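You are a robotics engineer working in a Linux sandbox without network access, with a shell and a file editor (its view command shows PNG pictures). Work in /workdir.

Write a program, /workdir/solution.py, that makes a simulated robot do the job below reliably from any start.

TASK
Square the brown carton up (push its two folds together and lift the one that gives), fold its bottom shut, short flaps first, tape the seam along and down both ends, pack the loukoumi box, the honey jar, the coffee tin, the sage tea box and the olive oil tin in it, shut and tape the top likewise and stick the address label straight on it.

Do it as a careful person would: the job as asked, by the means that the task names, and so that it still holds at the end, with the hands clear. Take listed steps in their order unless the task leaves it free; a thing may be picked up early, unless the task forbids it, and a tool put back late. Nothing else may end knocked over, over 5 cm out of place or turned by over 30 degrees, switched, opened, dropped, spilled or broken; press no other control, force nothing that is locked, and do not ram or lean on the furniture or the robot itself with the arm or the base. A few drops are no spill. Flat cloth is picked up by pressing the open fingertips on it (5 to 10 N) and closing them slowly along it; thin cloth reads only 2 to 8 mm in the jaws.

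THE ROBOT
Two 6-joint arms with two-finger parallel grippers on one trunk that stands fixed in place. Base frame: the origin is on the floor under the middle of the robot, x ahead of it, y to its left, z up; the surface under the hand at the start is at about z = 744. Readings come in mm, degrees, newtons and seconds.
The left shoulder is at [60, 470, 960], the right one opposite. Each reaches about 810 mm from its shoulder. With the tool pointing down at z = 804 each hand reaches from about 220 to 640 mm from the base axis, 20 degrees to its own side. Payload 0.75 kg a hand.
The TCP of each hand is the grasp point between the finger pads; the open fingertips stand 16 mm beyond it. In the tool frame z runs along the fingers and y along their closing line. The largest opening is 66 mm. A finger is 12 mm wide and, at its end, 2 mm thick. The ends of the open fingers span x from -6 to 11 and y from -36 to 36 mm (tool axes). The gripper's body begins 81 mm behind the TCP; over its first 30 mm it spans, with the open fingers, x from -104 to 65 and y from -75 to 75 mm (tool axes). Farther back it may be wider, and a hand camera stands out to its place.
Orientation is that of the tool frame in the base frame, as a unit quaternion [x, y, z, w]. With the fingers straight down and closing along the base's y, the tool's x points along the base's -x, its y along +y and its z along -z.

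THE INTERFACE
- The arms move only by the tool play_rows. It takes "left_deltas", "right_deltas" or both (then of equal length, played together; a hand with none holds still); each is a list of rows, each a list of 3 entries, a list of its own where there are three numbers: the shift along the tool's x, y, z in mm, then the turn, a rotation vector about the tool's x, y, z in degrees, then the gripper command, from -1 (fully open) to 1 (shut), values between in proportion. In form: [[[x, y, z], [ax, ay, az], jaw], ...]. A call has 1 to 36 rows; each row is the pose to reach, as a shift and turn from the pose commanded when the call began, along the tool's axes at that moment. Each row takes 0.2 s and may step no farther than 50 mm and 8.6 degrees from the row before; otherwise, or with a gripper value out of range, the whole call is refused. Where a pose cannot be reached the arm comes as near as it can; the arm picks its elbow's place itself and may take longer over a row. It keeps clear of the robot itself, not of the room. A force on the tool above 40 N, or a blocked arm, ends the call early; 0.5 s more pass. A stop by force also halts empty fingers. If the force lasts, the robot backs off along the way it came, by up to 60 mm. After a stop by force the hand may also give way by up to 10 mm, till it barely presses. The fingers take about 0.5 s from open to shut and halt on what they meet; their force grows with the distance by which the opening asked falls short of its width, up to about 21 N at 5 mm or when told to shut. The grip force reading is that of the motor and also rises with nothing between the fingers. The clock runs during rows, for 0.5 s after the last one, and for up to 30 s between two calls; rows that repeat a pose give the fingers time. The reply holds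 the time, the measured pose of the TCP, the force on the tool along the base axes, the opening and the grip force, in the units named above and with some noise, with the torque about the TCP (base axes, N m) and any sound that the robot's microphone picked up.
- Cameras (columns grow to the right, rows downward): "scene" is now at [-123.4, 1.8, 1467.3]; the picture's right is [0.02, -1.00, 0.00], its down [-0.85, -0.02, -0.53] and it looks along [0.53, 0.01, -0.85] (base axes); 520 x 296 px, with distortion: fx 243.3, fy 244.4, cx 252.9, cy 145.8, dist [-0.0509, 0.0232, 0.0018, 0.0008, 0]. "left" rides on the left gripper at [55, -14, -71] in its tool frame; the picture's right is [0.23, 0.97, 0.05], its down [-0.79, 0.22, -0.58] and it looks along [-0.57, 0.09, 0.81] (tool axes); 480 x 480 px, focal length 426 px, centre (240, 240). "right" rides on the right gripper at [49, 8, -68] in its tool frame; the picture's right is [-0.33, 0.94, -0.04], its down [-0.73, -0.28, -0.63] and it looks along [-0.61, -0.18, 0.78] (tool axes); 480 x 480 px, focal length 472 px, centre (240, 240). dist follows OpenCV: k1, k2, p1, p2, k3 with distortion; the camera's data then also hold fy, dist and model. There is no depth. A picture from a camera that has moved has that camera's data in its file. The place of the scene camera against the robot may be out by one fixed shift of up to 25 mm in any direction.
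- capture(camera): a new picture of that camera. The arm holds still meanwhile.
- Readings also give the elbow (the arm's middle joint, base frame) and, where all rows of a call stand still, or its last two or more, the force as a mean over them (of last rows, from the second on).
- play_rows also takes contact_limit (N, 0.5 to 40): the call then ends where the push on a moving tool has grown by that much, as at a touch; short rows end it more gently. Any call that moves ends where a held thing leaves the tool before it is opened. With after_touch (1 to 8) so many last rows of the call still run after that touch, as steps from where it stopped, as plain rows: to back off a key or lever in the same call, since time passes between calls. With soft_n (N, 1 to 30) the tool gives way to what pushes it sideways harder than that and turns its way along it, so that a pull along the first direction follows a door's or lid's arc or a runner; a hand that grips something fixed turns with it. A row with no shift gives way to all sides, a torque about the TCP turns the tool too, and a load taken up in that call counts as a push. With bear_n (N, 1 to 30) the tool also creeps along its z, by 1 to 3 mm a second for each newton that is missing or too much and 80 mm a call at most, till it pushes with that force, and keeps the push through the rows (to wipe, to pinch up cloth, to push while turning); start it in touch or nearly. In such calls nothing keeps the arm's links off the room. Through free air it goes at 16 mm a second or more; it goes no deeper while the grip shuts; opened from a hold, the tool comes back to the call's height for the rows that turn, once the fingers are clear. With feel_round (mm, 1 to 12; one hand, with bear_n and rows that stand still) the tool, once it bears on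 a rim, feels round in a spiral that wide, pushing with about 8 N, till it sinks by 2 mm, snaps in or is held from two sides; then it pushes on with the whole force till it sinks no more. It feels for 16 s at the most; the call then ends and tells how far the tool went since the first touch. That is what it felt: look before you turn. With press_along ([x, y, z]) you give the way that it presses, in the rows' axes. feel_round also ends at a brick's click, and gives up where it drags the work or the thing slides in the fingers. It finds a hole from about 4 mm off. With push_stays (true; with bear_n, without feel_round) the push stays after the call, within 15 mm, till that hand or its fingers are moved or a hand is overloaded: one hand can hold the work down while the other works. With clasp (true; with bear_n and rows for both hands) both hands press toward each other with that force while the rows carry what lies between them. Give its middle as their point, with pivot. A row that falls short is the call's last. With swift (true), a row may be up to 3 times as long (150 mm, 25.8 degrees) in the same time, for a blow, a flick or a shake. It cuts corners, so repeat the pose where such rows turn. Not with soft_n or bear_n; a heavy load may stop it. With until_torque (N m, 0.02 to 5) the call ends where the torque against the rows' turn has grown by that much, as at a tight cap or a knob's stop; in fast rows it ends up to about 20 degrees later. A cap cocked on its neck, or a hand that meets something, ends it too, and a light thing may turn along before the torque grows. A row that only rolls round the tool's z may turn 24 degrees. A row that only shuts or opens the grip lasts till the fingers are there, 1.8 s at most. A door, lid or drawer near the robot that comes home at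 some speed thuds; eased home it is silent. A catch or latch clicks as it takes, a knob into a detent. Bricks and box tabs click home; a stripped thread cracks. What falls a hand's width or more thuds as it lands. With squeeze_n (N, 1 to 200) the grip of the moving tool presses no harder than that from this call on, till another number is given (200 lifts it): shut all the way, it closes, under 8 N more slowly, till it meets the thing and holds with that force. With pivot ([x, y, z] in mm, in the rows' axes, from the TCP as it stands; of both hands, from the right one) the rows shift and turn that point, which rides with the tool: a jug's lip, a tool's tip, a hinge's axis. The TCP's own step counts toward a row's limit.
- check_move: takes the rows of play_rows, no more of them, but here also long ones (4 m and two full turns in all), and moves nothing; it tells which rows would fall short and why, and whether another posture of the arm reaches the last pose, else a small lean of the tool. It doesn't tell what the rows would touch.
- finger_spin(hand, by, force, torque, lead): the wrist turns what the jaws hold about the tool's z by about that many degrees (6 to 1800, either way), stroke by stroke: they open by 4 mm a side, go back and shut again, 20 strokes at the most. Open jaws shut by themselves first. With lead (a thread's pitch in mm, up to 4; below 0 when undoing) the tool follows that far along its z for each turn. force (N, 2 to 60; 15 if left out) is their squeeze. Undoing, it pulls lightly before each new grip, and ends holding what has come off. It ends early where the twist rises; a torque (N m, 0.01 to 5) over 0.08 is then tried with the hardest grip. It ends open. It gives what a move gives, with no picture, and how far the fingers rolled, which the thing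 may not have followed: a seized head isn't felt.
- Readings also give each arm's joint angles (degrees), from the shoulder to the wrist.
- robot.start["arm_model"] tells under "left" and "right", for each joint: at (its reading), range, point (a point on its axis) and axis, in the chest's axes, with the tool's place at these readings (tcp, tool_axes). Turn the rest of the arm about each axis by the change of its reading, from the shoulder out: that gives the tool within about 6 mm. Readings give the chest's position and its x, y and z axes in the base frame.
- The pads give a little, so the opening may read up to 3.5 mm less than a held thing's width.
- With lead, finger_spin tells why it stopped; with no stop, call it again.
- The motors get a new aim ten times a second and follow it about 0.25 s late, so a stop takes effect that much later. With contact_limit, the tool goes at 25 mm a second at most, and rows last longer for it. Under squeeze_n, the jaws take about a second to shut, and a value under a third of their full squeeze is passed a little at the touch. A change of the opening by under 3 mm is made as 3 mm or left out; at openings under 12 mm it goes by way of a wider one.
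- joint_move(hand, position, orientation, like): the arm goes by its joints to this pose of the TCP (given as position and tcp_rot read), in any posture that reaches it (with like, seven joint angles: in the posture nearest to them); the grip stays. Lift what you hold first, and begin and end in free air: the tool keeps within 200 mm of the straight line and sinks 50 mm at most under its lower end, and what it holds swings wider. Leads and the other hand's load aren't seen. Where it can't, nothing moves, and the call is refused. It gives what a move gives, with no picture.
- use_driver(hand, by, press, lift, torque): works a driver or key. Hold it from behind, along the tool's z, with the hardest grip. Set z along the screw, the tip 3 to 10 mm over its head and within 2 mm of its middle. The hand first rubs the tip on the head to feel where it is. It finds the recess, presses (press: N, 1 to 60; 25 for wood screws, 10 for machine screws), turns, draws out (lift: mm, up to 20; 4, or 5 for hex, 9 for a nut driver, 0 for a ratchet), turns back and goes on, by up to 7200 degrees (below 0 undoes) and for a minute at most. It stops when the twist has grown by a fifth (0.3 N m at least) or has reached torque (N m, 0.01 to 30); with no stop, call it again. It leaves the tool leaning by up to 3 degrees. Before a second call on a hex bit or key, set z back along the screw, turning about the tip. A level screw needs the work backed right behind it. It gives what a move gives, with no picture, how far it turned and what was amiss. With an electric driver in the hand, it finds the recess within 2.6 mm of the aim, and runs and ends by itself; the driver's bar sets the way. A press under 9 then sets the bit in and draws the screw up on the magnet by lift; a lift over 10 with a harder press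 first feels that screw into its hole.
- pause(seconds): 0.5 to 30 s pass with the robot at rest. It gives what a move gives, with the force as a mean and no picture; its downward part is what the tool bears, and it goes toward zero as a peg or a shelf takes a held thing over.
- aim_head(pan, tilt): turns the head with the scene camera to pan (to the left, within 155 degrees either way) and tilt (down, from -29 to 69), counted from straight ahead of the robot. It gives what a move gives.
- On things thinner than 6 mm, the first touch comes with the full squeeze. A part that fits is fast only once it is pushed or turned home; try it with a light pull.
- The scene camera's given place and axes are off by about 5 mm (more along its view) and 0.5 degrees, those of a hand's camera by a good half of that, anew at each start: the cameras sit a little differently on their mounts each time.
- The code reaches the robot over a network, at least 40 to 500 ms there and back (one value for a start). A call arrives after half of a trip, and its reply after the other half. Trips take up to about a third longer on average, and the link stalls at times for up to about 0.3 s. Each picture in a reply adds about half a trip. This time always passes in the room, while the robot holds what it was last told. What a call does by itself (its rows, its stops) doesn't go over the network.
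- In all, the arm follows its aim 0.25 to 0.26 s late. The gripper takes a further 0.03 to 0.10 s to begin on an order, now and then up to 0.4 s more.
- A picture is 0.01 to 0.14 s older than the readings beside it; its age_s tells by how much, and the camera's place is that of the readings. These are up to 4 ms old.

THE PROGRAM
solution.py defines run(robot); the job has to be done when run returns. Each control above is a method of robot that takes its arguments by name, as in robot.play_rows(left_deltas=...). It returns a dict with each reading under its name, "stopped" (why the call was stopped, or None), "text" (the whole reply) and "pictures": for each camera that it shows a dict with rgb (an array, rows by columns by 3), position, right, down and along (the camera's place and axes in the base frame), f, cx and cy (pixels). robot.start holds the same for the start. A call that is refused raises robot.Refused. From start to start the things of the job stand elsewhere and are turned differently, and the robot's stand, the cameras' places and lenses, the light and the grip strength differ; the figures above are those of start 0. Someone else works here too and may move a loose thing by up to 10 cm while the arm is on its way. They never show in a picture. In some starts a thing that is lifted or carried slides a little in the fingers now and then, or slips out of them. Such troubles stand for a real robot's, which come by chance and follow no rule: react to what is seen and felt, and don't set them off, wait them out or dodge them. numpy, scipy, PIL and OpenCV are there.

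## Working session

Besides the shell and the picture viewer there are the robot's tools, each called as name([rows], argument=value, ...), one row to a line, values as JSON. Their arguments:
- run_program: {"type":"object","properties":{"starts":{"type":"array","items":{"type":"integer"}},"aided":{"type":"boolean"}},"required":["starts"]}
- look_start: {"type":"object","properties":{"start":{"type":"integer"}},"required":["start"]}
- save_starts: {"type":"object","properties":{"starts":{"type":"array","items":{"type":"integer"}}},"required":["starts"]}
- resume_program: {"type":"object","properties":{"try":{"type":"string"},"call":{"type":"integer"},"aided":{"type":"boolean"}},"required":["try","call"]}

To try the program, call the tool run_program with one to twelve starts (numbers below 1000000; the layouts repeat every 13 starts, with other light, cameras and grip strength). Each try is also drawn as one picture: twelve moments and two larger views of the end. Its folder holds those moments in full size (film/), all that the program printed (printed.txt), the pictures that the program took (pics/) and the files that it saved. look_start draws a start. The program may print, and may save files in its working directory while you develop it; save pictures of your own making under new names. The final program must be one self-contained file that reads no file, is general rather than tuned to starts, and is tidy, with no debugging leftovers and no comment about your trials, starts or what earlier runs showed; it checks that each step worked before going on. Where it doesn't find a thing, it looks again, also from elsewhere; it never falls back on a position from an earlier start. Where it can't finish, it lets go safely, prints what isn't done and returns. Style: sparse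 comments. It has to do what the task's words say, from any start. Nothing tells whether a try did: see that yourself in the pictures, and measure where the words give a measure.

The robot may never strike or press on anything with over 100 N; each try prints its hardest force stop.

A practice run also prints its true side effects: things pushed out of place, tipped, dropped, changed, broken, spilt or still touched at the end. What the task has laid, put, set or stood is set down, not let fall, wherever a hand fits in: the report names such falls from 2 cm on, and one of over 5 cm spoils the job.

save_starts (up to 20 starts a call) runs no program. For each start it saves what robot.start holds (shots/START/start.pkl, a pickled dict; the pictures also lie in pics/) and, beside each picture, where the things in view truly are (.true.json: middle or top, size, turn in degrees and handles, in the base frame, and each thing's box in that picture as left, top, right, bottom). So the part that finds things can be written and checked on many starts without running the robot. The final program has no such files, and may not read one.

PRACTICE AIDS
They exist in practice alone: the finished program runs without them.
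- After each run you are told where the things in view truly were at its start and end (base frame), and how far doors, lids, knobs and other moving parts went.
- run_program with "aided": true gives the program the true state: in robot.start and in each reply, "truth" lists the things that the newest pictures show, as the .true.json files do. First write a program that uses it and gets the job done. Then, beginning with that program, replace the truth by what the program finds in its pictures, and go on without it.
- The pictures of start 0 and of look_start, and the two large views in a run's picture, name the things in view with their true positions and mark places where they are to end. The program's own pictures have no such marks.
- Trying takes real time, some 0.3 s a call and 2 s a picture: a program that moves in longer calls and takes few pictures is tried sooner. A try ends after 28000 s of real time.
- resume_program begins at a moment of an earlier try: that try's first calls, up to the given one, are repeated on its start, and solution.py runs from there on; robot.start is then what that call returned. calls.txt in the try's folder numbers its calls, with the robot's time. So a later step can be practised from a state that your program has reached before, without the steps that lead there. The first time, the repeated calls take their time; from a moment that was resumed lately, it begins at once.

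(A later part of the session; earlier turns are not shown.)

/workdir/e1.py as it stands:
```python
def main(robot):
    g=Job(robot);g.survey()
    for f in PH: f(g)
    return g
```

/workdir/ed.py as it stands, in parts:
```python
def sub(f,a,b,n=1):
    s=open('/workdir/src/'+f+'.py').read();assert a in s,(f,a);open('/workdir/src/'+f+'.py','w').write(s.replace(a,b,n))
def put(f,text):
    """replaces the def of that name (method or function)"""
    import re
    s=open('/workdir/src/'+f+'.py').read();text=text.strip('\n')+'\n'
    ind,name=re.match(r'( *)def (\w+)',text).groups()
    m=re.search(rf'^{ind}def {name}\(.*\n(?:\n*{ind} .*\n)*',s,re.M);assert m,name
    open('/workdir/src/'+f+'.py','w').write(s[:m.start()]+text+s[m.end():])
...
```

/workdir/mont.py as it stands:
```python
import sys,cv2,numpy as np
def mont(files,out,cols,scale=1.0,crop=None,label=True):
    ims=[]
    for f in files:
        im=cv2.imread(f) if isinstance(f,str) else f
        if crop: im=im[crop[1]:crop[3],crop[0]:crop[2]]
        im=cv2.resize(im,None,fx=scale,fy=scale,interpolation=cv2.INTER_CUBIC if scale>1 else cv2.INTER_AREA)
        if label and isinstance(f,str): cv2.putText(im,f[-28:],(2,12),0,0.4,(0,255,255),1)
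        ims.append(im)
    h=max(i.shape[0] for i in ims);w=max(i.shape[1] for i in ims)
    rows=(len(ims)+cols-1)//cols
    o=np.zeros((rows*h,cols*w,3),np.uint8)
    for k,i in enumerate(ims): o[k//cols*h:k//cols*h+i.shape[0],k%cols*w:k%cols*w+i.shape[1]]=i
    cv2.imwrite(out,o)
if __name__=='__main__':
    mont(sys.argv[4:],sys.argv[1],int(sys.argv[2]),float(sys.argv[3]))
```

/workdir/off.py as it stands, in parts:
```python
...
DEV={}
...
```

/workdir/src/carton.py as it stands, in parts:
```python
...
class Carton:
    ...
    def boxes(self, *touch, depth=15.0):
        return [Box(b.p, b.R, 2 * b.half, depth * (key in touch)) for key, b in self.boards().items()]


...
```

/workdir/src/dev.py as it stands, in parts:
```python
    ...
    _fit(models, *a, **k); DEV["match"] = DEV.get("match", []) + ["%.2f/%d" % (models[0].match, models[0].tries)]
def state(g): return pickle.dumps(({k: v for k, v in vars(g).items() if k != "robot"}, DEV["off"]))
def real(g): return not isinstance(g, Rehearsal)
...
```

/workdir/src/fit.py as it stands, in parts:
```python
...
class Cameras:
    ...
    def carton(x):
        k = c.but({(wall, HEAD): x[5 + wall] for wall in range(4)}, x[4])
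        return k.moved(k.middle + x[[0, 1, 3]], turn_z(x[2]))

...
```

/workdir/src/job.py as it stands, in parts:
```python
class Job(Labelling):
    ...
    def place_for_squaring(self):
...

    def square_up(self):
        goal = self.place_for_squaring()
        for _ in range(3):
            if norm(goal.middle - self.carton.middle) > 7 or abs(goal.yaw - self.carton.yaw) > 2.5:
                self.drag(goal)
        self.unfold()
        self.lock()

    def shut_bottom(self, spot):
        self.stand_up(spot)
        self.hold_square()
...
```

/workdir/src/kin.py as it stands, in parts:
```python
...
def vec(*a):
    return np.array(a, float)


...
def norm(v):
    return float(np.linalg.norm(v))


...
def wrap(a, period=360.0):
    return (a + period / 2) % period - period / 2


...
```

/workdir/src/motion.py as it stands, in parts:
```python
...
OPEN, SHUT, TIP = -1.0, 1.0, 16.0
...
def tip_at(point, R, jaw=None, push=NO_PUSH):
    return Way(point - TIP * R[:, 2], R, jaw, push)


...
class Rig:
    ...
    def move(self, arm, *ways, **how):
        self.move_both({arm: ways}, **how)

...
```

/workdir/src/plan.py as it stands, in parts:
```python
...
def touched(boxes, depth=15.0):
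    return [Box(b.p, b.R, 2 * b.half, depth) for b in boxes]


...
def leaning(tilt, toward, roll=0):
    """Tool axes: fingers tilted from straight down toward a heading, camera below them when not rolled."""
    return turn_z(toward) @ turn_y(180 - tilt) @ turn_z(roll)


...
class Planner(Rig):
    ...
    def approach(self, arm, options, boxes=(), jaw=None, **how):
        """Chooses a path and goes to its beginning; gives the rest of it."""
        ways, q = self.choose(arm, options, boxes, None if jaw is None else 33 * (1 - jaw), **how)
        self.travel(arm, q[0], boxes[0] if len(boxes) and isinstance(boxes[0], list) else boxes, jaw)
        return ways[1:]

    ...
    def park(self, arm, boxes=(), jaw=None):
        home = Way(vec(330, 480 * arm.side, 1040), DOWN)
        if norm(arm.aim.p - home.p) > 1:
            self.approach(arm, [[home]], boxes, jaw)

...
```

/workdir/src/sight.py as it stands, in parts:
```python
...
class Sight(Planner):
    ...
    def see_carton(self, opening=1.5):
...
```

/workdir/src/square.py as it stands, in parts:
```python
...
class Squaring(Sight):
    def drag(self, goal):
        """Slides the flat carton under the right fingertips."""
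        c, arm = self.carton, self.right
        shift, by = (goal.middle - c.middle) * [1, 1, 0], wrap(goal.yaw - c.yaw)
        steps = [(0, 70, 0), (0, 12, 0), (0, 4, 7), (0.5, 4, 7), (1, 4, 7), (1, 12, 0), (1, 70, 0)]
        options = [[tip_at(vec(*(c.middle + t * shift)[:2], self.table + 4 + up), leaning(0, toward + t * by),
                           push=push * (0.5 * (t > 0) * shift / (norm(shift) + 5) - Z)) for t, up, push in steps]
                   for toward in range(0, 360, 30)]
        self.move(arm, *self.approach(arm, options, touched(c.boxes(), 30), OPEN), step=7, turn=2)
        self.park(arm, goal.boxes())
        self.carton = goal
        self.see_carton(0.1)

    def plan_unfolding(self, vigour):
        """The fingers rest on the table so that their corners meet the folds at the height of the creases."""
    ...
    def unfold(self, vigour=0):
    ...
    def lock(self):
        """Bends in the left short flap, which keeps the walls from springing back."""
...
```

```bash
cd /workdir && cat src/shut.py src/tape.py src/label.py dry.py
```

```text
# ---------------------------------------------------------------- shutting

def pliers(c, wall, flip, splay, angle, roll, gape, push, inset=48, rise=0, dip=8):
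    """One finger lies on a short flap, inset from a long wall; as the hand rolls, the other draws that wall's flap in."""
    crease, _, way, out = c.flap(RIGHT, HEAD, angle)
    inward, outside = -c.R[:, 0], c.wall(wall)[2]
    yields = c.stand > 100 and 0 < angle < 70
    radius = min(66, (43 + 14 * yields) / max(sind(angle), 0.1))
    at = crease + (80 - inset) * np.sign(c.across @ outside) * c.across + radius * way + 2 * out + rise * Z
    R = frame(inward, x=flip * Z)
    outer = np.sign(R[:, 1] @ outside)
    edge = unit(R @ vec(.35 * flip, splay * outer, 1))
    R = rot(np.cross(edge, inward), np.degrees(np.arccos(edge @ inward))) @ R
    R = rot(np.cross(Z, inward), dip) @ rot(np.cross(outside, Z), roll) @ R
    return Way(at - R @ vec(2 - 6 * flip, -outer * (gape / 2 + 2), TIP), R, jaw_for(gape), 3 * yields * inward - push * Z)


FOLDING = (-40, 0, 36, 64, 80, 98)


class Shutting(Packing):
    def reach_left_flap(self):
        """Gives the path on which one open finger folds the left flap down while the other sets its wall square."""
        c = self.carton
        square = c.but(opening=90)
        square = square.moved(square.middle + c.wall(BACK)[0] - square.wall(BACK)[0])

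        def on(angle, tilt, skew, roll):
            crease, along, way, out = square.flap(LEFT, HEAD, angle)
            R = leaning(tilt, c.yaw + skew, roll)
            upper = np.sign(R[2, 1]) * R[:, 1]
            radius = np.interp(angle, FOLDING[:3], (65, 50, 38)) if angle < 45 else (68 * upper @ c.R[:, 0] - 2) / sind(angle)
            return tip_at(crease + 38 * along + radius * way + 2 * out - 35 * upper, R, OPEN,
                          2 * (angle > 0) * c.R[:, 0] - max(angle - 54, 0) / 4 * Z)

        options = [[on(angle, *lean) for angle in FOLDING] for lean in product((38, 45, 52), (-20, -10, 0, 10, 20), (90, -90))]
        boxes = [c.boxes()] + [square.but({(LEFT, HEAD): angle}).boxes(LEFT, (LEFT, HEAD), depth=45) for angle in FOLDING[1:]]
        boxes[-1] += [square.but({(BACK, HEAD): angle}).boards()[BACK, HEAD] for angle in (30, 60, 85)]
        ways = self.approach(self.left, options, boxes, OPEN, room=8, least=-3)
        self.carton = square.but({(LEFT, HEAD): 90})
        return ways

    def hold_square(self):
        self.move(self.left, *self.reach_left_flap(), step=8)
        self.spy()

    def hold_back_flap(self):
        c, arm, angles = self.carton, self.left, (55, 80, 90)

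        def on(angle, R):
            crease, along, way, out = c.flap(BACK, HEAD, angle)
            return tip_at(crease + 80 * along + 48 * way + 2 * out, R, SHUT, -12 * (angle == 90) * Z)

        options = [[on(angle, leaning(tilt, c.yaw + skew, roll)) for angle in angles]
                   for tilt, skew, roll in product((35, 45, 55, 64), range(-45, 61, 15), range(0, 360, 45))]
        boxes = [c.boxes((BACK, HEAD), depth=45) for _ in angles]
        boxes[-1] += [c.but({(FRONT, HEAD): angle}).boards()[FRONT, HEAD] for angle in (30, 60, 85)]
        self.move(arm, back(arm.aim, 10, 5), back(arm.aim, 25, 55), step=10)
        self.move(arm, *self.approach(arm, options, boxes, SHUT, room=8, least=-3), step=8)

    def fold_long_flap(self, wall):
        """The left hand keeps down what is folded, the right one draws the flap in."""
        c, arm = self.carton, self.right
        angles = FOLDING if wall == BACK else np.linspace(65, 98, 6)
        press = [(f, 10, 66, 12 * max(0, k - 2) / 3, 48, 0, min(8 + 0.3 * (98 - f), 29)) for k, f in enumerate(angles)]
        fold = [(98, *s) for s in ((50, 66, 14), (85, 66, 14), (88, 48, 14), (88, 32, 14), (88, 32, 14), (70, 32, 7, 58, 4),
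                                   (45, 42, 5, 84, 10, 15), (20, 62, 5, 112, 13, 25), (0, 66, 10, 118, 8, 33))]
        kinds = list(product((1, -1), (0.4, 0.25, 0.1)))
        options = [[pliers(c, wall, *kind, *s) for s in press + fold] for kind in kinds]
        ways = self.approach(arm, [[back(ways[0], 45)] + ways for ways in options], [c.boxes()] + [[]] * 15, OPEN,
                             costs=np.array([10 * (0.4 - splay) for _, splay in kinds]))
        self.move(arm, ways[0], step=9, free=True)
        paths = {arm: ways[1:6]}
        if c.flaps[LEFT, HEAD] < 85:
            paths[self.left] = self.reach_left_flap()
        self.move_both(paths, step=8)
        self.spy()
        self.move(arm, *ways[6:], step=6, turn=5)
        self.spy()
        self.carton = c.but({(w, HEAD): 90 for w in (LEFT, RIGHT, wall)})

    def fold_flaps(self):
        self.fold_long_flap(BACK)
        self.hold_back_flap()
        self.move(self.right, back(self.right.aim, 0, 20), back(self.right.aim, 70, 20), step=14)
        self.fold_long_flap(FRONT)
        self.move_both({arm: [back(arm.aim, 0, 20), back(arm.aim, 20, 85)] for arm in self.arms}, step=12)
        self.carton = self.carton.but({(wall, HEAD): 86 if wall % 2 else 52 for wall in range(4)})
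        self.see_carton()


# ---------------------------------------------------------------- taping

# In the gun's own axes: toward the nose, toward the roll's side and up, from the table under its middle.
HANDLE, ROLLER = vec(-92, -16.5, 29), vec(138, -52, 29)


class Taping(Shutting):
    def gun_path(self, inward, first, swing):
        """From the gun's place up till it hangs from the jaws; it turns in them while its nose rests on the table."""
        home = self.things[GUN]
        nose = vec(*home.p[:2], self.table) + turn_z(home.yaw) @ (HANDLE + 200 * X)
        near = inward * unit((shoulder("right") - home.p) * [1, 1, 0])
        steps = ((85, 0, first, 0), (40, 0, first, 0), (0, 0, first, 0), (80, 0, (first + 45) / 2, swing / 2),
                 (156, 0, 45, swing), (206, .4, 28, swing), (246, 1, 0, swing))
        return [Way(nose - 200 * turn_z(home.yaw + turn)[:, 0] + up * Z + share * near, leaning(tilt, home.yaw + turn))
                for up, share, tilt, turn in steps]

    def take_gun(self):
        arm = self.right
        self.see_thing(GUN)
        lying = self.room.pop(GUN)
        kinds = grid((0, 50, 100, 160, -50), (45, 35, 25, 12, 0), (0, 20, -20))
        self.gun_ways, q = self.choose(arm, [self.gun_path(*kind) for kind in kinds], self.carton.boxes(), 66,
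                                       np.abs(kinds - [0, 45, 0]) @ [0.02, 0.05, 0.15])
        self.travel(arm, q[0], self.carton.boxes() + lying, OPEN)
        self.move(arm, self.gun_ways[1], step=12, free=True)
        self.move(arm, self.gun_ways[2], step=10)
        self.grasp(arm, "tape gun", 22, 5)
        arm.load, arm.load_at = 2.0, vec(-40, 16, 40)
        self.move(arm, *self.gun_ways[3:5], step=8)
        arm.load, arm.load_at = 3.5, vec(0, 16, 125)
        self.move(arm, *self.gun_ways[5:], step=12)
        R = turn_y(5) @ np.column_stack([Z, Y, -X])
        self.gun = -R @ HANDLE, R
        self.see_gun()

    def gun_way(self, roller, lean, toward, push=NO_PUSH):
        """The roller at this place, its axis level, the handle leaning toward a heading."""
        p, R = self.gun
        go = turn_z(toward)[:, 0]
        axis = np.cross(Z, go)
        tool = rot(axis, lean) @ np.column_stack([-Z, -go, axis]) @ R.T
        self.right.push_at = p + R @ ROLLER
        return Way(roller - tool @ self.right.push_at, tool, push=push)

    def swing_gun(self, roller, lean):
        """Brings the roller over the carton with the gun hanging all the way."""
        (p, R), aim, c = self.gun, self.right.aim, self.carton
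        nose, _, axis = (aim.R @ R).T
        go = unit(np.cross(axis, Z))
        now = np.r_[aim.p + aim.R @ (p + R @ ROLLER), np.degrees(np.arctan2(-nose @ go, -nose[2])), heading(go)]
        goal = np.r_[roller, lean, now[4] + wrap(c.yaw - now[4])]
        vias = [goal + np.r_[c.R @ vec(s, 10, n), -less, 0] for s, n, less in product((170, 230), (0, -50, -100), (10, 25))]
        options = [[self.gun_way(g[:3], *g[3:]) for g in (*np.linspace(now, via, 6)[1:], *np.linspace(via, goal, 6)[1:])]
                   for via in vias]
        ways, _ = self.choose(self.right, options, c.boxes(), least=-8, here=True)
        self.move(self.right, *ways, step=18, turn=4, free=True)

    def put_gun_back(self):
        arm, ways = self.right, self.gun_ways
        self.move(arm, ways[6], ways[5], back(ways[4], 0, 15), step=14, turn=4)
        arm.load, arm.load_at = 2.0, vec(-40, 16, 40)
        self.move(arm, ways[3], back(ways[2], 0, 2), step=8)
        arm.load, arm.push_at, arm.held, self.gun = 0.0, np.zeros(3), [], None
        self.jaws(arm, OPEN)
        self.move(arm, back(ways[2], 0, 100))
        self.see_thing(GUN)

    def hold_seam(self):
        c, arm = self.carton, self.left
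        kinds = grid((45, 60, 68), (0, 12, 25), (0, 180))
        options = [[tip_at(c.middle + (55 + up) * Z - (90 - 33 * sind(skew)) * c.R[:, 0], leaning(tilt, c.yaw + skew, roll),
                           push=-push * Z) for up, push in ((80, 0), (40, 0), (0, 4), (0, 12))] for tilt, skew, roll in kinds]
        shut = c.but({(wall, HEAD): 90 for wall in range(4)})
        boxes = [c.boxes(), [], [], touched(shut.boxes(), 60)]
        self.move(arm, *self.approach(arm, options, boxes, OPEN, costs=0.25 * kinds[:, 1], room=8, least=-2), step=8)
        self.carton = shut

    def lay_strip(self):
        """Tape from beyond the seam's middle to its right end and down that wall."""
        self.take_gun()
        self.hold_seam()
        c = self.see_carton()
        a, top = c.R[:, 0], c.middle + 64.5 * Z
        self.swing_gun(top - 40 * a + 35 * Z, 38)
        self.see_gun()

        def roll(*steps):
            self.move(self.right, *[self.gun_way(top + s * a + z * Z, lean, c.yaw, -down * Z - against * a)
                                    for s, z, lean, down, against in steps], step=6, turn=4)
            self.spy()

        roll((-40, 4, 38, 0, 0), (-40, 0, 38, 8, 0), (122, 0, 35, 8, 0))
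        roll((128, -1, 52, 4, 1), (137, -8, 72, 1, 1), (139, -28, 80, 1, 0), (134, -28, 80, 1, 6), (134, -68, 80, 1, 6))
        roll((160, -64, 75, 0, 0), (175, -64, 30, 0, 0), (235, -45, 15, 0, 0))
        self.move(self.left, back(self.left.aim, 0, 15), back(self.left.aim, 40, 80))
        self.put_gun_back()
        self.check_strip()

    def check_strip(self):
        c = self.carton
        self.face(self.right, c.middle + c.R @ vec(300, -200, 0), c.middle + c.R @ vec(80, -45, 0), c.boxes())
        self.see_carton()
        patches = [(range(s, s + 40, 3), [-52.5], side * np.arange(5, 11)) for s in (-20, 65) for side in (1, -1)]
        patches.append(([124], range(-22, -8, 2), range(-8, 9, 2)))
        warmth = [self.contrast(grid(s, z, n), grid(s, z, (-62, -54, -46, 46, 54, 62)), [1, -0.5, 0]) for s, z, n in patches]
        self.debug(100 * vec(*warmth))
        expect(min(warmth) > 0.035, "the tape does not lie along the seam and down the end")


# ---------------------------------------------------------------- the label

def pinch(at, along, dip, skew, flip):
    """The fingertips at this place on a label that runs on along a level direction, sloping down by dip."""
    return tip_at(at, rot(np.cross(Z, along), dip) @ turn_z(skew) @ frame(along, y=flip * Z))


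class Labelling(Taping):
    def label_place(self, side):
        return self.carton.middle + 36 * side * self.carton.R[:, 2] + 52.5 * Z

    def plan_laying(self, hold, mate=None):
        """The label's far end comes down first; also gives the side of the seam."""
        a, kinds = self.carton.R[:, 0], list(product((1, -1), (16, 22, 30)))
        options = [[pinch(self.label_place(side) + (57 - 96 * cosd(slope)) * a + (96 * sind(slope) + up) * Z, a, dip, *hold)
                    for slope, up in ((dip + 15, 50), (dip + 15, 18), (dip + 15, 0), (22, 0), (13, 0), (6, 0))]
                   for side, dip in kinds]
        ways, q = self.choose(self.left, options, touched(self.carton.boxes(), 30), 0,
                              np.array([0.2 * dip for _, dip in kinds]), mate=mate)
        return ways, q, kinds[options.index(ways)][0]

    def take_label(self):
        arm, c, label = self.left, self.carton, self.see_thing(LABEL)
        u = turn_z(wrap(label.yaw + 90, 180))[:, 0]
        at, kinds, costs = label.p - 40 * u, [], []
        for hold in product(range(-45, 31, 15), (1, -1)):
            with suppress(Trouble):
                self.plan_laying(hold, mate=False)
                kinds += [(dip, *hold) for dip in (12, 22, 32)]
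                costs += [0.05 * (dip + abs(hold[0])) - self.rating[0] for dip in (12, 22, 32)]
        options = [[pinch(at + s * u + z * Z, u, dip + more, *hold) for s, z, more in
                    ((-50, 50 * sind(dip), 0), (-25, 25 * sind(dip), 0), (0, 0, 0), (4, 25, 8), (25, 65, 15), (45, 130, 15))]
                   for dip, *hold in kinds]
        lying = self.room.pop(label.name)
        ways, q = self.choose(arm, options, c.boxes(), 30, np.array(costs), room=8, least=0)
        self.travel(arm, q[0], c.boxes() + lying, jaw_for(30))
        self.move(arm, ways[1], step=10, free=True)
        self.move(arm, ways[2], step=8)
        self.jaws(arm, SHUT, 8)
        self.move(arm, *ways[3:], step=5)
        hold = kinds[options.index(ways)][1:]
        axes = pinch(at, X, 0, *hold).R.T
        arm.held = [(*(TIP * Z + axes @ vec(s, n, -s / 4)), 18) for s, n in product((20, 50, 80), (-22, 22))]
        return hold

    def lay_label(self, hold):
        left, right, c = self.left, self.right, self.carton
        a, boxes, balls, left.held = c.R[:, 0], c.boxes(), left.held, []
        ways, q, side = self.plan_laying(hold)
        left.held = balls
        self.travel(left, q[0], boxes, pace=0.6)
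        self.move(left, ways[1], step=8, free=True)
        self.spy()
        self.move(left, *ways[2:], step=4)
        left.held = []
        self.spy()

        def presses(R, *places):
            return [tip_at(self.label_place(side) + s * a + up * Z, R, push=-push * Z)
                    for s in places for up, push in ((14, 0), (0, 0), (0, 8), (0, 8), (0, 8), (0, 0), (14, 0))]

        leans = [leaning(tilt, c.yaw + 180, roll) for tilt, roll in product((0, 15, 30), (0, 180))]
        options = [[back(presses(R, 42)[0], 0, 50)] + presses(R, 42, 18) for R in leans]
        ways = self.approach(right, options, touched(boxes, 30), jaw_for(40), room=8)
        self.move(right, *ways[:-2], step=7)
        self.spy()
        self.move(left, *[back(left.aim, 0, 7, jaw_for(16))] * 4, back(left.aim, 60, 0), back(left.aim, 90, 70), step=7)
        self.spy()
        self.move(right, *ways[-2:], *presses(ways[0].R, -2, -20, -36, -50, 52), step=7)
        self.move(right, back(right.aim, 0, 70))
        self.spy()
"""dry.py START | RUN[:start] CALL : kinematic dry run of solution.py"""
import sys,os,pickle,json,glob,runpy,copy
from off import *
class Fake:
    class Refused(Exception): pass
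    def __init__(s):
        s.start=S;s.s={k:v for k,v in S.items() if k not in('pictures','truth')};s.s['text']='time';s.s['stopped']=None;s.t=0
    def put(s,h,p,R,near=None):
        near=np.delete(near or s.s[h+'_joint angles'],2)
        q=sorted(postures(h,p,R),key=lambda q:np.abs(wrap(q-near)).sum())[0]
        s.s[h+'_joint angles']=np.insert(q,2,0).tolist();s.s[h+'_position']=p.tolist();s.s[h+'_tcp_rot']=Rotation.from_matrix(R).as_quat().tolist()
    def joint_move(s,hand,position,orientation,like):
        s.put(hand,vec(*position),Rotation.from_quat(orientation).as_matrix(),like);return dict(s.s)
    def play_rows(s,**k):
        for h in SIDE:
            p,R=vec(*s.s[h+'_position']),Rotation.from_quat(s.s[h+'_tcp_rot']).as_matrix();pd,pr=np.zeros(3),np.eye(3)
            for d,r,j in k.get(h+'_deltas',[]):
                if norm(d-pd)>50 or norm(logm(pr.T@expm(r)))>8.6: raise s.Refused(f'row too long {h} {norm(d-pd):.0f} {norm(logm(pr.T@expm(r))):.1f} row {k[h+"_deltas"].index([d,r,j])}')
                pd,pr=vec(*d),expm(r);s.put(h,p+R@pd,R@pr);s.s[h+'_grip_width']=33*(1-j)
        return dict(s.s)
    def capture(s,camera): return dict(pictures=S['pictures'],truth=S['truth'])
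    def aim_head(s,**k): return dict(s.s)
    pause=aim_head
for st in sys.argv[1:]:
    S=shot(int(st))[0];S['truth']=[];os.environ['ST']=st
    os.makedirs('/tmp/dry'+st,exist_ok=True);os.chdir('/tmp/dry'+st)
    G={'__name__':'sol'};exec(compile(open('/workdir/solution.py').read(),'/workdir/solution.py','exec'),G);G['run'](Fake())
    print(st,open('log.txt').read().strip().split(chr(10))[-1],flush=True)
```

```bash
cd /workdir && cat ed.py && python3 - <<'E'
from ed import *
sub('dev','if k != "robot"}, DEV["off"]))','if k != "robot"} | dict(sights=[]), DEV["off"]))')
E
for s in 10 7 9 2; do ./lg 088:$s | sed -n '/square_up/,$p' | cut -c1-170; done; cat off.py | head -80
```

```text
def sub(f,a,b,n=1):
    s=open('/workdir/src/'+f+'.py').read();assert a in s,(f,a);open('/workdir/src/'+f+'.py','w').write(s.replace(a,b,n))
def put(f,text):
    """replaces the def of that name (method or function)"""
    import re
    s=open('/workdir/src/'+f+'.py').read();text=text.strip('\n')+'\n'
    ind,name=re.match(r'( *)def (\w+)',text).groups()
    m=re.search(rf'^{ind}def {name}\(.*\n(?:\n*{ind} .*\n)*',s,re.M);assert m,name
    open('/workdir/src/'+f+'.py','w').write(s[:m.start()]+text+s[m.end():])
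def cut(f,name):
    import re
    s=open('/workdir/src/'+f+'.py').read();m=re.search(rf'^( *)def {name}\(.*\n(?:\n*\1 .*\n)*\n?',s,re.M);open('/workdir/src/'+f+'.py','w').write(s[:m.start()]+s[m.end():])
== 61 square_up 110s
== 61 drag 112s
 chose r 0 of 12 score -0.8 gap 23.9 tilt 0 toward 2 [34 32 88 0 60 32]
62 r p [490 -225 837] e [-0.7 1.3 2 ] [-0.3 -0.3 0.6] q [29 36 81 2 63 33] F [-10 -5 2] w 66.0
63 r p [452 -206 835] e [0.6 0.1 -0.3] [-0.1 -0.3 -0 ] q [33 32 88 2 59 36] F [0 1 -6] w 66.0
 chose r 0 of 1 score -0.5 gap 168.5 tilt 0 toward -180 [-3 -17 112 0 85 -3]
64 r p [331 -481 1039] e [1.2 -1 -1.1] [-0.1 0.1 0.3] q [-3 -17 112 2 84 1] F [8 1 2] w 66.0
65 pic scene
 C 65 (459 -210 752) y-96 t0 o2 H[2 0 0 0] 0.81/345 err (0 0 0) y-0.3 o-0 H[nan nan 0 nan]
FAIL square_up > state _pickle.PicklingError: Can't pickle <class '<run_path>.View'>: import of module '<run_path>' failed
== 61 square_up 117s
== 61 drag 136s
 chose r 0 of 12 score -0.7 gap 23.3 tilt 0 toward -8 [33 14 120 0 47 42]
62 r p [368 -279 834] e [-0.4 -0.4 0.6] [-0.3 0 0.4] q [31 16 116 -0 51 35] F [2 1 4] w 66.0
63 r p [349 -278 835] e [0.5 1 0.9] [-0 -0.3 -0 ] q [33 14 120 -0 49 46] F [-1 -0 -7] w 66.0
 chose r 0 of 1 score -0.4 gap 169.6 tilt 0 toward -180 [-2 -16 112 0 85 -2]
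64 r p [331 -479 1040] e [1.2 1 -0 ] [-0.3 -0.4 -0.3] q [-3 -16 112 -0 87 2] F [-0 1 -6] w 66.0
65 pic scene
 C 65 (353 -279 751) y-97 t0 o2 H[2 1 0 0] 0.83/406 err (2 -1 0) y-0.2 o0 H[2 nan 0 nan]
FAIL square_up > state _pickle.PicklingError: Can't pickle <class '<run_path>.View'>: import of module '<run_path>' failed
== 61 square_up 122s
== 61 drag 125s
 chose r 0 of 12 score -0.9 gap 23.0 tilt 0 toward 31 [39 26 102 0 52 8]
62 r p [373 -226 823] e [2.1 2 2.7] [-0.1 -0.5 0.3] q [41 22 109 -8 48 39] F [-4 -4 2] w 65.9
63 r p [389 -207 795] e [-2 1.1 0.1] [0 -0 0.5] q [42 29 103 -7 47 9] F [0 -1 -6] w 65.9
64 r p [389 -208 820] e [-2.3 -0.2 -0.2] [-0.1 -0.3 0.4] q [42 26 103 -8 51 9] F [0 0 -6] w 65.9
 chose r 0 of 1 score -0.4 gap 169.7 tilt 0 toward -180 [-2 -17 112 0 85 -2]
65 r p [331 -479 1040] e [1.2 0.8 -0.1] [-0.2 -0.1 0.1] q [1 -17 113 -8 84 -0] F [8 0 2] w 65.9
66 pic scene
 C 66 (403 -205 738) y-110 t0 o2 H[1 0 0 0] 0.93/293 err (1 -1 1) y-0.1 o0 H[nan nan 0 nan]
FAIL square_up > state _pickle.PicklingError: Can't pickle <class '<run_path>.View'>: import of module '<run_path>' failed
== 62 square_up 130s
== 62 drag 132s
 chose r 0 of 12 score -0.9 gap 23.7 tilt 0 toward -16 [34 25 100 0 55 51]
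63 r p [452 -271 838] e [-1.7 0.3 0.3] [-0.2 -0.3 0.2] q [28 27 97 -4 58 26] F [-7 -5 1] w 66.0
64 r p [415 -231 840] e [1.9 -0 2.7] [0 -0.4 -0 ] q [35 25 100 -4 56 49] F [1 -0 -7] w 66.0
 chose r 0 of 1 score -0.5 gap 170.3 tilt 0 toward -180 [-2 -17 112 0 85 -2]
65 r p [331 -483 1038] e [0.9 -3.2 -2 ] [-0.3 0 -0.1] q [-1 -16 112 -4 86 -4] F [7 -0 2] w 66.0
66 pic scene
 C 66 (420 -234 755) y-85 t0 o2 H[0 0 0 0] 0.67/369 err (-1 -1 1) y-0.1 o0 H[nan nan 0 nan]
FAIL square_up > state _pickle.PicklingError: Can't pickle <class '<run_path>.View'>: import of module '<run_path>' failed
import pickle,sys,os,glob
from sheet import rundir
from mont import mont
for f in ('kin','calib','motion','plan','carton','fit','sight','square','turn','pack','shut','tape','label','job'): exec(open(f'/workdir/src/{f}.py').read())
np.set_printoptions(precision=1,suppress=True,linewidth=190)
def views(run):
    out={}
    for d in pickle.load(open(rundir(run)+'/views.pkl','rb')):
        v=View.__new__(View);v.__dict__.update(d);out[v.n]=v
    return out
def ortho(v,o,e1,e2,r1,r2,s=3,grid=20):
    A,B=np.meshgrid(np.arange(r1[0],r1[1],1/s),np.arange(r2[1],r2[0],-1/s))
    u=v.project(o+A.reshape(-1,1)*e1+B.reshape(-1,1)*e2).astype(np.float32).reshape(*A.shape,2)
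    im=cv2.remap(v.rgb[:,:,::-1],u,None,cv2.INTER_CUBIC);im=(255*(im/255.)**.7).astype(np.uint8);g=im.copy()
    for k in range(-1000,1000,grid):
        x=int((k-r1[0])*s);y=int((r2[1]-k)*s)
        cv2.line(g,(x,0),(x,9999),(0,255,0),1);cv2.line(g,(0,y),(9999,y),(0,255,0),1)
    im=cv2.addWeighted(im,.75,g,.25,0)
    for k in range(-1000,1000,grid):
        cv2.putText(im,str(k),(int((k-r1[0])*s),10),0,.35,(0,255,255));cv2.putText(im,str(k),(0,int((r2[1]-k)*s)),0,.35,(0,255,255))
    return im
import json
def shot(st):
    S=pickle.load(open(f'/workdir/shots/{st}/start.pkl','rb'));TR={}
    for f in glob.glob(f'/workdir/shots/{st}/pics/*.true.json'):
        d=json.load(open(f))
        for t in (d if isinstance(d,list) else d['things']): TR[t['name']]=t
    return S,TR
def cal(s):
    d=pickle.load(open(f'/workdir/cal/{s}.pkl','rb'));V=[]
    for k in d['V']:
        v=View.__new__(View);v.__dict__.update(k);v.told=(v.p,v.R);v.maps={};V.append(v)
    d['V']=V;return d
def crop(v,m,size=240,reach=4,paint=False,pad=1.25):
    P=m.points(m.x);W,n=outline(v,m.shape(m.x))
    if len(n)<8: return None
    u=W@v.project(P);c=(u.min(0)+u.max(0))/2;w=np.ptp(u,axis=0).max()*pad+10;k=size/w
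    A=np.array([[k,0,size/2-k*c[0]],[0,k,size/2-k*c[1]]])
    src=(255*(v.rgb[:,:,::-1]/255.)**.75).astype(np.uint8) if not paint else np.dstack([(painted(v,m.paints)*255).astype(np.uint8)]*3)
    src=src.copy();src[~v.free]=src[~v.free]//2+np.uint8([60,0,60])
    im=cv2.warpAffine(src,A,(size,size),flags=cv2.INTER_CUBIC)
    for p in u: cv2.circle(im,tuple((p*k+A[:,2]).round().astype(int)),1,(0,255,0),-1)
    for p in edges(v,m,reach)[2]: cv2.circle(im,tuple((p*k+A[:,2]).round().astype(int)),0,(0,0,255),-1)
    cv2.putText(im,str(getattr(v,'n',''))+(v.hand or 's')[0],(2,12),0,.45,(0,255,255));return im
class NoRobot:
    class Refused(Exception): pass
    def __init__(s,st): s.start=shot(st)[0]
def stock(s,cls=None):
    d=cal(s);V=d['V'];g=(cls or Sight)(NoRobot(s));g.table=744.;g.cameras=Cameras(d['trims'],d['cov']);return (g,V,d['TR'],*g.take_stock(V))
def job(s):
    g=Job.__new__(Job);vars(g).update(pickle.load(open(f'/workdir/cal/g{s}.pkl','rb')));return g
WHY=[]
def why(g=None):
    """explain failures of choose"""
    old=Planner.choose
    def new(s,arm,options,boxes=(),width=None,*a,**k):
        try: return old(s,arm,options,boxes,width,*a,**k)
        except Trouble as e:
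            if not options: raise
            p,R=np.array([[w.p for w in o] for o in options]),np.array([[w.R for w in o] for o in options]);q=postures(arm.name,p-arm.trim[6:9],R);q=q.reshape(-1,*q.shape[2:])
            m=margin(q-arm.trim[:6]).min(-1);ok=(m>2.5)&(np.abs(q[...,4]).min(-1)>8)&(np.abs(np.diff(q,axis=1)).max((1,2),initial=0)<75)
            if not ok.any(): qq=q[m.argmax()];mm=np.minimum(qq-LIMITS[:,0],LIMITS[:,1]-qq);WHY.append((arm.name[0],'lim',round(m.max()),*map(int,np.unravel_index(mm.argmin(),mm.shape))));raise
            best=None
            for qq in q[ok][:60]:
                worst=[]
                for i,x in enumerate(qq):
                    c,r,l=arm_balls(arm,x,arm.width if width is None else width)
                    bs=boxes[i] if len(boxes) and isinstance(boxes[0],list) else boxes
                    for n,b in [('platform',PLATFORM)]+[(n,b) for n,v in s.room.items() for b in v]+list(enumerate(bs)):
                        d=np.where(l>b.touch,distance(c,[b])-r,999);worst.append((round(d.min()),i,str(n),int(d.argmin())))
                    d=np.where(l>30,c[:,2]-r-s.table,999);worst.append((round(d.min()),i,'table',int(d.argmin())))
                best=max(best or min(worst),min(worst))
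            WHY.append((arm.name[0],best[2][:4],best[0],best[1],best[3]));raise
    Planner.choose=new
DEV={}
_d=open('/workdir/src/dev.py').read()
exec(_d[_d.index('def ff('):_d.index('_call, _look')]+_d[_d.index('NAMES ='):_d.index('_fit = fit')])

def tr(f):
    WHY.clear()
```

```bash
cd /workdir && python3 - <<'E'
from ed import *
put('square','''
    def drag(self, goal):
        """Slides the flat carton under the right fingertips, which it follows with some slip."""
        c, arm = self.carton, self.right
        shift, by = 1.1 * (goal.middle - c.middle) * [1, 1, 0], 1.6 * wrap(goal.yaw - c.yaw)
        steps = [(0, 70, 0), (0, 12, 0), (0, 4, 9), (0.5, 4, 9), (1, 4, 9), (1, 12, 0), (1, 70, 0)]
        options = [[tip_at(vec(*(c.middle + t * shift)[:2], self.table + 4 + up), leaning(0, toward + t * by),
                           push=push * (0.5 * (t > 0) * shift / (norm(shift) + 5) - Z)) for t, up, push in steps]
                   for toward in range(0, 360, 30)]
        self.move(arm, *self.approach(arm, options, touched(c.boxes(), 30), OPEN), step=7, turn=2)
        self.park(arm, goal.boxes())
        self.carton = goal
        self.see_carton(0.1)
''')
put('job','''
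    def square_up(self):
        for _ in range(5):
            goal = self.place_for_squaring()
            if np.allclose(goal.p, self.carton.p):
                break
            self.drag(goal)
        self.unfold()
        self.lock()
''')
E
./mk e1.py && python3 dry.py 9
```

```text
9 == 307 end 63s
```

run_program(starts=[10,7,9,2], aided=true)

```text
start 10: the program ran to its end; ended at 426 s after 172 calls; force stops 0; side effects: none; picture: runs/089_start10/film.png
truly, at the start (base frame, mm): loukoumi box middle [347.0, 160.0, 761.0], turned 122.0 degrees; brown carton inside top [454.0, -144.0, 827.0], turned -95.0 degrees; honey jar middle [489.0, 50.0, 773.0], turned -56.0 degrees; coffee tin middle [473.0, 127.0, 780.0], turned 110.0 degrees; sage tea box middle [418.0, 274.0, 780.0], turned 180.0 degrees; olive oil tin middle [611.0, 225.0, 780.0], turned -10.0 degrees; address label middle [663.0, 129.0, 818.0], turned -106.0 degrees; brown carton left bottom flap middle [415.0, -100.0, 752.0], turned to 0.0 degrees (shut 90.0, open 0.0); brown carton front bottom flap middle [407.0, -139.0, 745.0], turned to 0.0 degrees (shut 90.0, open 0.0); brown carton back bottom flap middle [393.0, -299.0, 754.0], turned to 0.0 degrees (shut 90.0, open 0.0); brown carton left wall middle [502.0, -107.0, 752.0], turned to 2.0 degrees (shut 90.0, open 0.0); brown carton back wall middle [484.0, -307.0, 754.0], turned to 178.0 degrees (shut 90.0, open 0.0); brown carton left top flap middle [589.0, -115.0, 752.0], turned to 0.0 degrees (shut 90.0, open 0.0); brown carton front top flap middle [589.0, -155.0, 745.0], turned to 0.0 degrees (shut 90.0, open 0.0); brown carton back top flap middle [575.0, -315.0, 754.0], turned to 0.0 degrees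 (shut 90.0, open 0.0); label feeder middle [688.0, 122.0, 781.0], turned -106.0 degrees
truly, at the end (base frame, mm): brown carton middle [398.0, -197.0, 875.0], turned -84.0 degrees; loukoumi box middle [347.0, 160.0, 761.0], turned 122.0 degrees; brown carton inside top [479.0, -188.0, 919.0], turned -84.0 degrees; honey jar middle [489.0, 49.0, 773.0], turned -56.0 degrees; coffee tin middle [473.0, 127.0, 780.0], turned 110.0 degrees; sage tea box middle [418.0, 274.0, 780.0], turned 180.0 degrees; olive oil tin middle [611.0, 225.0, 780.0], turned -10.0 degrees; address label middle [663.0, 129.0, 818.0], turned -106.0 degrees; brown carton left bottom flap middle [469.0, -111.0, 921.0], turned to 90.0 degrees (shut 90.0, open 0.0); brown carton left wall middle [467.0, -70.0, 875.0], turned to 87.6 degrees (shut 90.0, open 0.0); brown carton right bottom flap middle [490.0, -272.0, 921.0], turned to 90.0 degrees (shut 90.0, open 0.0); brown carton right wall middle [493.0, -313.0, 875.0], turned to 87.6 degrees (shut 90.0, open 0.0); brown carton front bottom flap middle [438.0, -193.0, 925.0], turned to 90.3 degrees (shut 90.0, open 0.0); brown carton back bottom flap middle [521.0, -190.0, 925.0], turned to 90.3 degrees (shut 90.0, open 0.0); brown carton back wall middle [561.0, -186.0, 875.0], turned to 92.4 degrees (shut 90.0, open 0.0); brown carton left top flap middle [467.0, -70.0, 787.0], turned to 0.0 degrees (shut 90.0, open 0.0)
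truly, parts that move: brown carton left bottom flap turns from 90 (shut) to 0 (open) degrees: 0 at the start, 0 to 119.9 on the way, 90 at the end; brown carton front bottom flap turns from 90 (shut) to 0 (open) degrees: 0 at the start, -3.9 to 90.3 on the way, 90.3 at the end; brown carton back bottom flap turns from 90 (shut) to 0 (open) degrees: 0 at the start, -6.1 to 90.4 on the way, 90.3 at the end; brown carton left wall turns from 90 (shut) to 0 (open) degrees: 2 at the start, 2 to 98.8 on the way, 87.6 at the end; brown carton back wall turns from 90 (shut) to 0 (open) degrees: 178 at the start, 81.2 to 178 on the way, 92.4 at the end; brown carton left top flap turns from 90 (shut) to 0 (open) degrees: 0 at the start, 0 to 0 on the way, 0 at the end; brown carton front top flap turns from 90 (shut) to 0 (open) degrees: 0 at the start, 0 to 6 on the way, 0.8 at the end; brown carton back top flap turns from 90 (shut) to 0 (open) degrees: 0 at the start, -1.2 to 0.1 on the way, -0 at the end

start 7: the program ran to its end; ended at 220 s after 80 calls; force stops 0; side effects: gift carton right is still touched; picture: runs/089_start7/film.png
truly, at the start (base frame, mm): loukoumi box middle [457.0, -18.0, 758.0], turned -104.0 degrees; brown carton inside top [324.0, -199.0, 824.0], turned -94.0 degrees; honey jar middle [342.0, 134.0, 773.0], turned -47.0 degrees; coffee tin middle [450.0, 245.0, 779.0], turned -13.0 degrees; sage tea box middle [356.0, 223.0, 776.0], turned 66.0 degrees; olive oil tin middle [518.0, 182.0, 779.0], turned -124.0 degrees; address label middle [563.0, 23.0, 816.0], turned -103.0 degrees; label feeder middle [588.0, 18.0, 778.0], turned -103.0 degrees; brown carton left bottom flap middle [284.0, -156.0, 749.0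], turned to 0.0 degrees (shut 90.0, open 0.0); brown carton left wall middle [371.0, -162.0, 749.0], turned to 2.0 degrees (shut 90.0, open 0.0); brown carton front bottom flap middle [277.0, -196.0, 742.0], turned to 0.0 degrees (shut 90.0, open 0.0); brown carton left top flap middle [459.0, -169.0, 749.0], turned to 0.0 degrees (shut 90.0, open 0.0); brown carton front top flap middle [459.0, -209.0, 742.0], turned to 0.0 degrees (shut 90.0, open 0.0); brown carton back bottom flap middle [265.0, -355.0, 752.0], turned to 0.0 degrees (shut 90.0, open 0.0); brown carton back wall middle [356.0, -362.0, 752.0], turned to 178.0 degrees (shut 90.0, open 0.0); brown carton back top flap middle [447.0, -369.0, 752.0], turned to 0.0 degrees (shut 90.0, open 0.0)
truly, at the end (base frame, mm): brown carton middle [343.0, -248.0, 742.0], turned -99.0 degrees; loukoumi box middle [457.0, -18.0, 758.0], turned -104.0 degrees; honey jar middle [342.0, 134.0, 773.0], turned -47.0 degrees; coffee tin middle [450.0, 245.0, 779.0], turned -13.0 degrees; sage tea box middle [356.0, 223.0, 776.0], turned 66.0 degrees; olive oil tin middle [518.0, 182.0, 779.0], turned -124.0 degrees; address label middle [563.0, 23.0, 816.0], turned -103.0 degrees; brown carton left wall middle [362.0, -124.0, 824.0], turned to 92.7 degrees (shut 90.0, open 0.0); brown carton left bottom flap middle [276.0, -111.0, 824.0], turned to 0.0 degrees (shut 90.0, open 0.0); brown carton right wall middle [326.0, -365.0, 824.0], turned to 92.7 degrees (shut 90.0, open 0.0); brown carton right bottom flap middle [239.0, -352.0, 824.0], turned to -0.0 degrees (shut 90.0, open 0.0); brown carton left top flap middle [449.0, -137.0, 824.0], turned to 0.0 degrees (shut 90.0, open 0.0); brown carton back wall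 middle [345.0, -240.0, 906.0], turned to 87.3 degrees (shut 90.0, open 0.0); brown carton right top flap middle [412.0, -378.0, 824.0], turned to -0.0 degrees (shut 90.0, open 0.0); brown carton back bottom flap middle [254.0, -227.0, 906.0], turned to 0.0 degrees (shut 90.0, open 0.0); brown carton back top flap middle [435.0, -254.0, 906.0], turned to 0.0 degrees (shut 90.0, open 0.0)
truly, parts that move: brown carton left bottom flap turns from 90 (shut) to 0 (open) degrees: 0 at the start, 0 to 0 on the way, 0 at the end; brown carton left wall turns from 90 (shut) to 0 (open) degrees: 2 at the start, 2 to 99.6 on the way, 92.7 at the end; brown carton front bottom flap turns from 90 (shut) to 0 (open) degrees: 0 at the start, 0 to 0 on the way, 0 at the end; brown carton left top flap turns from 90 (shut) to 0 (open) degrees: 0 at the start, 0 to 0 on the way, 0 at the end; brown carton front top flap turns from 90 (shut) to 0 (open) degrees: 0 at the start, 0 to 0 on the way, 0 at the end; brown carton back bottom flap turns from 90 (shut) to 0 (open) degrees: 0 at the start, 0 to 0 on the way, 0 at the end; brown carton back wall turns from 90 (shut) to 0 (open) degrees: 178 at the start, 80.4 to 178 on the way, 87.3 at the end; brown carton back top flap turns from 90 (shut) to 0 (open) degrees: 0 at the start, 0 to 0 on the way, 0 at the end

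start 9: the program ran to its end; ended at 449 s after 168 calls; force stops 0; side effects: gift carton back bottom is still touched; gift carton front bottom is still touched; parcel gun is still touched; picture: runs/089_start9/film.png
truly, at the start (base frame, mm): brown carton middle [413.0, -163.0, 732.0], turned -124.0 degrees; loukoumi box middle [318.0, 124.0, 748.0], turned -92.0 degrees; brown carton inside top [375.0, -139.0, 814.0], turned -124.0 degrees; honey jar middle [311.0, 305.0, 764.0], turned -83.0 degrees; coffee tin middle [536.0, 244.0, 764.0], turned 155.0 degrees; sage tea box middle [414.0, 277.0, 767.0], turned 136.0 degrees; olive oil tin middle [404.0, 88.0, 764.0], turned -55.0 degrees; address label middle [573.0, 97.0, 805.0], turned -100.0 degrees; brown carton left wall middle [435.0, -130.0, 739.0], turned to 2.0 degrees (shut 90.0, open 0.0); brown carton left bottom flap middle [362.0, -81.0, 739.0], turned to 0.0 degrees (shut 90.0, open 0.0); brown carton front bottom flap middle [336.0, -113.0, 732.0], turned to 0.0 degrees (shut 90.0, open 0.0); brown carton left top flap middle [508.0, -178.0, 739.0], turned to 0.0 degrees (shut 90.0, open 0.0); brown carton front top flap middle [489.0, -214.0, 732.0], turned to 0.0 degrees (shut 90.0, open 0.0); brown carton back wall middle [324.0, -296.0, 742.0], turned to 178.0 degrees (shut 90.0, open 0.0); brown carton back bottom flap middle [248.0, -246.0, 742.0], turned to 0.0 degrees (shut 90.0, open 0.0); brown carton back top flap middle [400.0, -347.0, 742.0], turned to 0.0 degrees (shut 90.0, open 0.0)
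truly, at the end (base frame, mm): brown carton middle [305.0, -171.0, 862.0], turned -92.0 degrees; loukoumi box middle [318.0, 124.0, 748.0], turned -92.0 degrees; brown carton inside top [387.0, -174.0, 906.0], turned -92.0 degrees; honey jar middle [311.0, 305.0, 764.0], turned -83.0 degrees; coffee tin middle [536.0, 244.0, 764.0], turned 155.0 degrees; sage tea box middle [414.0, 277.0, 767.0], turned 136.0 degrees; olive oil tin middle [404.0, 88.0, 764.0], turned -55.0 degrees; address label middle [573.0, 97.0, 805.0], turned -100.0 degrees; brown carton left bottom flap middle [390.0, -93.0, 909.0], turned to 90.0 degrees (shut 90.0, open 0.0); brown carton left wall middle [392.0, -52.0, 862.0], turned to 89.8 degrees (shut 90.0, open 0.0); brown carton back bottom flap middle [428.0, -176.0, 912.0], turned to 90.3 degrees (shut 90.0, open 0.0); brown carton front bottom flap middle [346.0, -172.0, 912.0], turned to 90.3 degrees (shut 90.0, open 0.0); red tape gun middle [389.0, -179.0, 1099.0], turned 89.0 degrees; brown carton back wall middle [469.0, -177.0, 862.0], turned to 90.2 degrees (shut 90.0, open 0.0); brown carton left top flap middle [392.0, -52.0, 774.0], turned to 0.0 degrees (shut 90.0, open 0.0); brown carton right bottom flap middle [384.0, -255.0, 909.0], turned to 90.0 degrees (shut 90.0, open 0.0)
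truly, parts that move: brown carton left wall turns from 90 (shut) to 0 (open) degrees: 2 at the start, 2 to 92 on the way, 89.8 at the end; brown carton left bottom flap turns from 90 (shut) to 0 (open) degrees: 0 at the start, 0 to 115.6 on the way, 90 at the end; brown carton front bottom flap turns from 90 (shut) to 0 (open) degrees: 0 at the start, -5.1 to 90.3 on the way, 90.3 at the end; brown carton left top flap turns from 90 (shut) to 0 (open) degrees: 0 at the start, 0 to 0 on the way, 0 at the end; brown carton front top flap turns from 90 (shut) to 0 (open) degrees: 0 at the start, -4 to 6.8 on the way, -0.1 at the end; brown carton back wall turns from 90 (shut) to 0 (open) degrees: 178 at the start, 88 to 178 on the way, 90.2 at the end; brown carton back bottom flap turns from 90 (shut) to 0 (open) degrees: 0 at the start, -12.6 to 90.3 on the way, 90.3 at the end; brown carton back top flap turns from 90 (shut) to 0 (open) degrees: 0 at the start, -0.1 to 9.4 on the way, 1 at the end

start 2: the program ran to its end; ended at 1065 s after 366 calls; force stops 0; side effects: none; picture: runs/089_start2/film.png
truly, at the start (base frame, mm): loukoumi box middle [449.0, 97.0, 759.0], turned 67.0 degrees; brown carton inside top [385.0, -204.0, 827.0], turned -77.0 degrees; honey jar middle [397.0, 288.0, 777.0], turned 61.0 degrees; coffee tin middle [449.0, 226.0, 778.0], turned 116.0 degrees; sage tea box middle [521.0, 31.0, 776.0], turned -22.0 degrees; olive oil tin middle [603.0, 247.0, 778.0], turned -44.0 degrees; address label middle [540.0, 130.0, 819.0], turned -85.0 degrees; wind shield middle [426.0, 755.0, 789.0], turned 6.0 degrees; notched rail middle [434.0, 735.0, 775.0], turned 4.0 degrees; notched rail middle [437.0,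 700.0, 775.0], turned 4.0 degrees; slotted rack middle [429.0, 721.0, 753.0], turned 6.0 degrees; brown carton left bottom flap middle [334.0, -175.0, 752.0], turned to 0.0 degrees (shut 90.0, open 0.0); brown carton front bottom flap middle [339.0, -215.0, 745.0], turned to 0.0 degrees (shut 90.0, open 0.0); brown carton left wall middle [419.0, -154.0, 752.0], turned to 2.0 degrees (shut 90.0, open 0.0); brown carton back bottom flap middle [377.0, -370.0, 755.0], turned to 0.0 degrees (shut 90.0, open 0.0); brown carton left top flap middle [504.0, -134.0, 752.0], turned to 0.0 degrees (shut 90.0, open 0.0)
truly, at the end (base frame, mm): brown carton middle [381.0, -228.0, 796.0], turned 88.0 degrees; sage tea box middle [501.0, -11.0, 776.0], turned -21.0 degrees; olive oil tin middle [603.0, 247.0, 778.0], turned -44.0 degrees; address label middle [540.0, 130.0, 819.0], turned -85.0 degrees; brown carton right top flap middle [467.0, -106.0, 883.0], turned to 0.0 degrees (shut 90.0, open 0.0); brown carton right wall middle [467.0, -106.0, 796.0], turned to 87.6 degrees (shut 90.0, open 0.0); brown carton right bottom flap middle [467.0, -147.0, 749.0], turned to 89.9 degrees (shut 90.0, open 0.0); label feeder middle [566.0, 132.0, 781.0], turned -85.0 degrees; brown carton back top flap middle [544.0, -228.0, 887.0], turned to 0.2 degrees (shut 90.0, open 0.0); brown carton left top flap middle [458.0, -350.0, 883.0], turned to -0.0 degrees (shut 90.0, open 0.0); brown carton front top flap middle [381.0, -228.0, 887.0], turned to 1.2 degrees (shut 90.0, open 0.0); brown carton back wall middle [544.0, -228.0, 796.0], turned to 92.4 degrees (shut 90.0, open 0.0); brown carton left wall middle [458.0, -350.0, 796.0], turned to 87.6 degrees (shut 90.0, open 0.0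); leaflet middle [863.0, -92.0, 876.0], turned -87.0 degrees; red tape gun middle [641.0, -556.0, 773.0], turned 18.0 degrees
truly, parts that move: brown carton left bottom flap turns from 90 (shut) to 0 (open) degrees: 0 at the start, 0 to 121.9 on the way, 89.9 at the end; brown carton front bottom flap turns from 90 (shut) to 0 (open) degrees: 0 at the start, -4.6 to 90.3 on the way, 90.2 at the end; brown carton left wall turns from 90 (shut) to 0 (open) degrees: 2 at the start, 2 to 97.5 on the way, 87.6 at the end; brown carton back bottom flap turns from 90 (shut) to 0 (open) degrees: 0 at the start, -5.8 to 90.3 on the way, 90.2 at the end; brown carton left top flap turns from 90 (shut) to 0 (open) degrees: 0 at the start, 0 to 0 on the way, -0 at the end; brown carton back wall turns from 90 (shut) to 0 (open) degrees: 178 at the start, 82.5 to 178 on the way, 92.4 at the end; brown carton front top flap turns from 90 (shut) to 0 (open) degrees: 0 at the start, -0.6 to 5.7 on the way, 1.2 at the end; brown carton back top flap turns from 90 (shut) to 0 (open) degrees: 0 at the start, -1.9 to 0.9 on the way, 0.2 at the end
```

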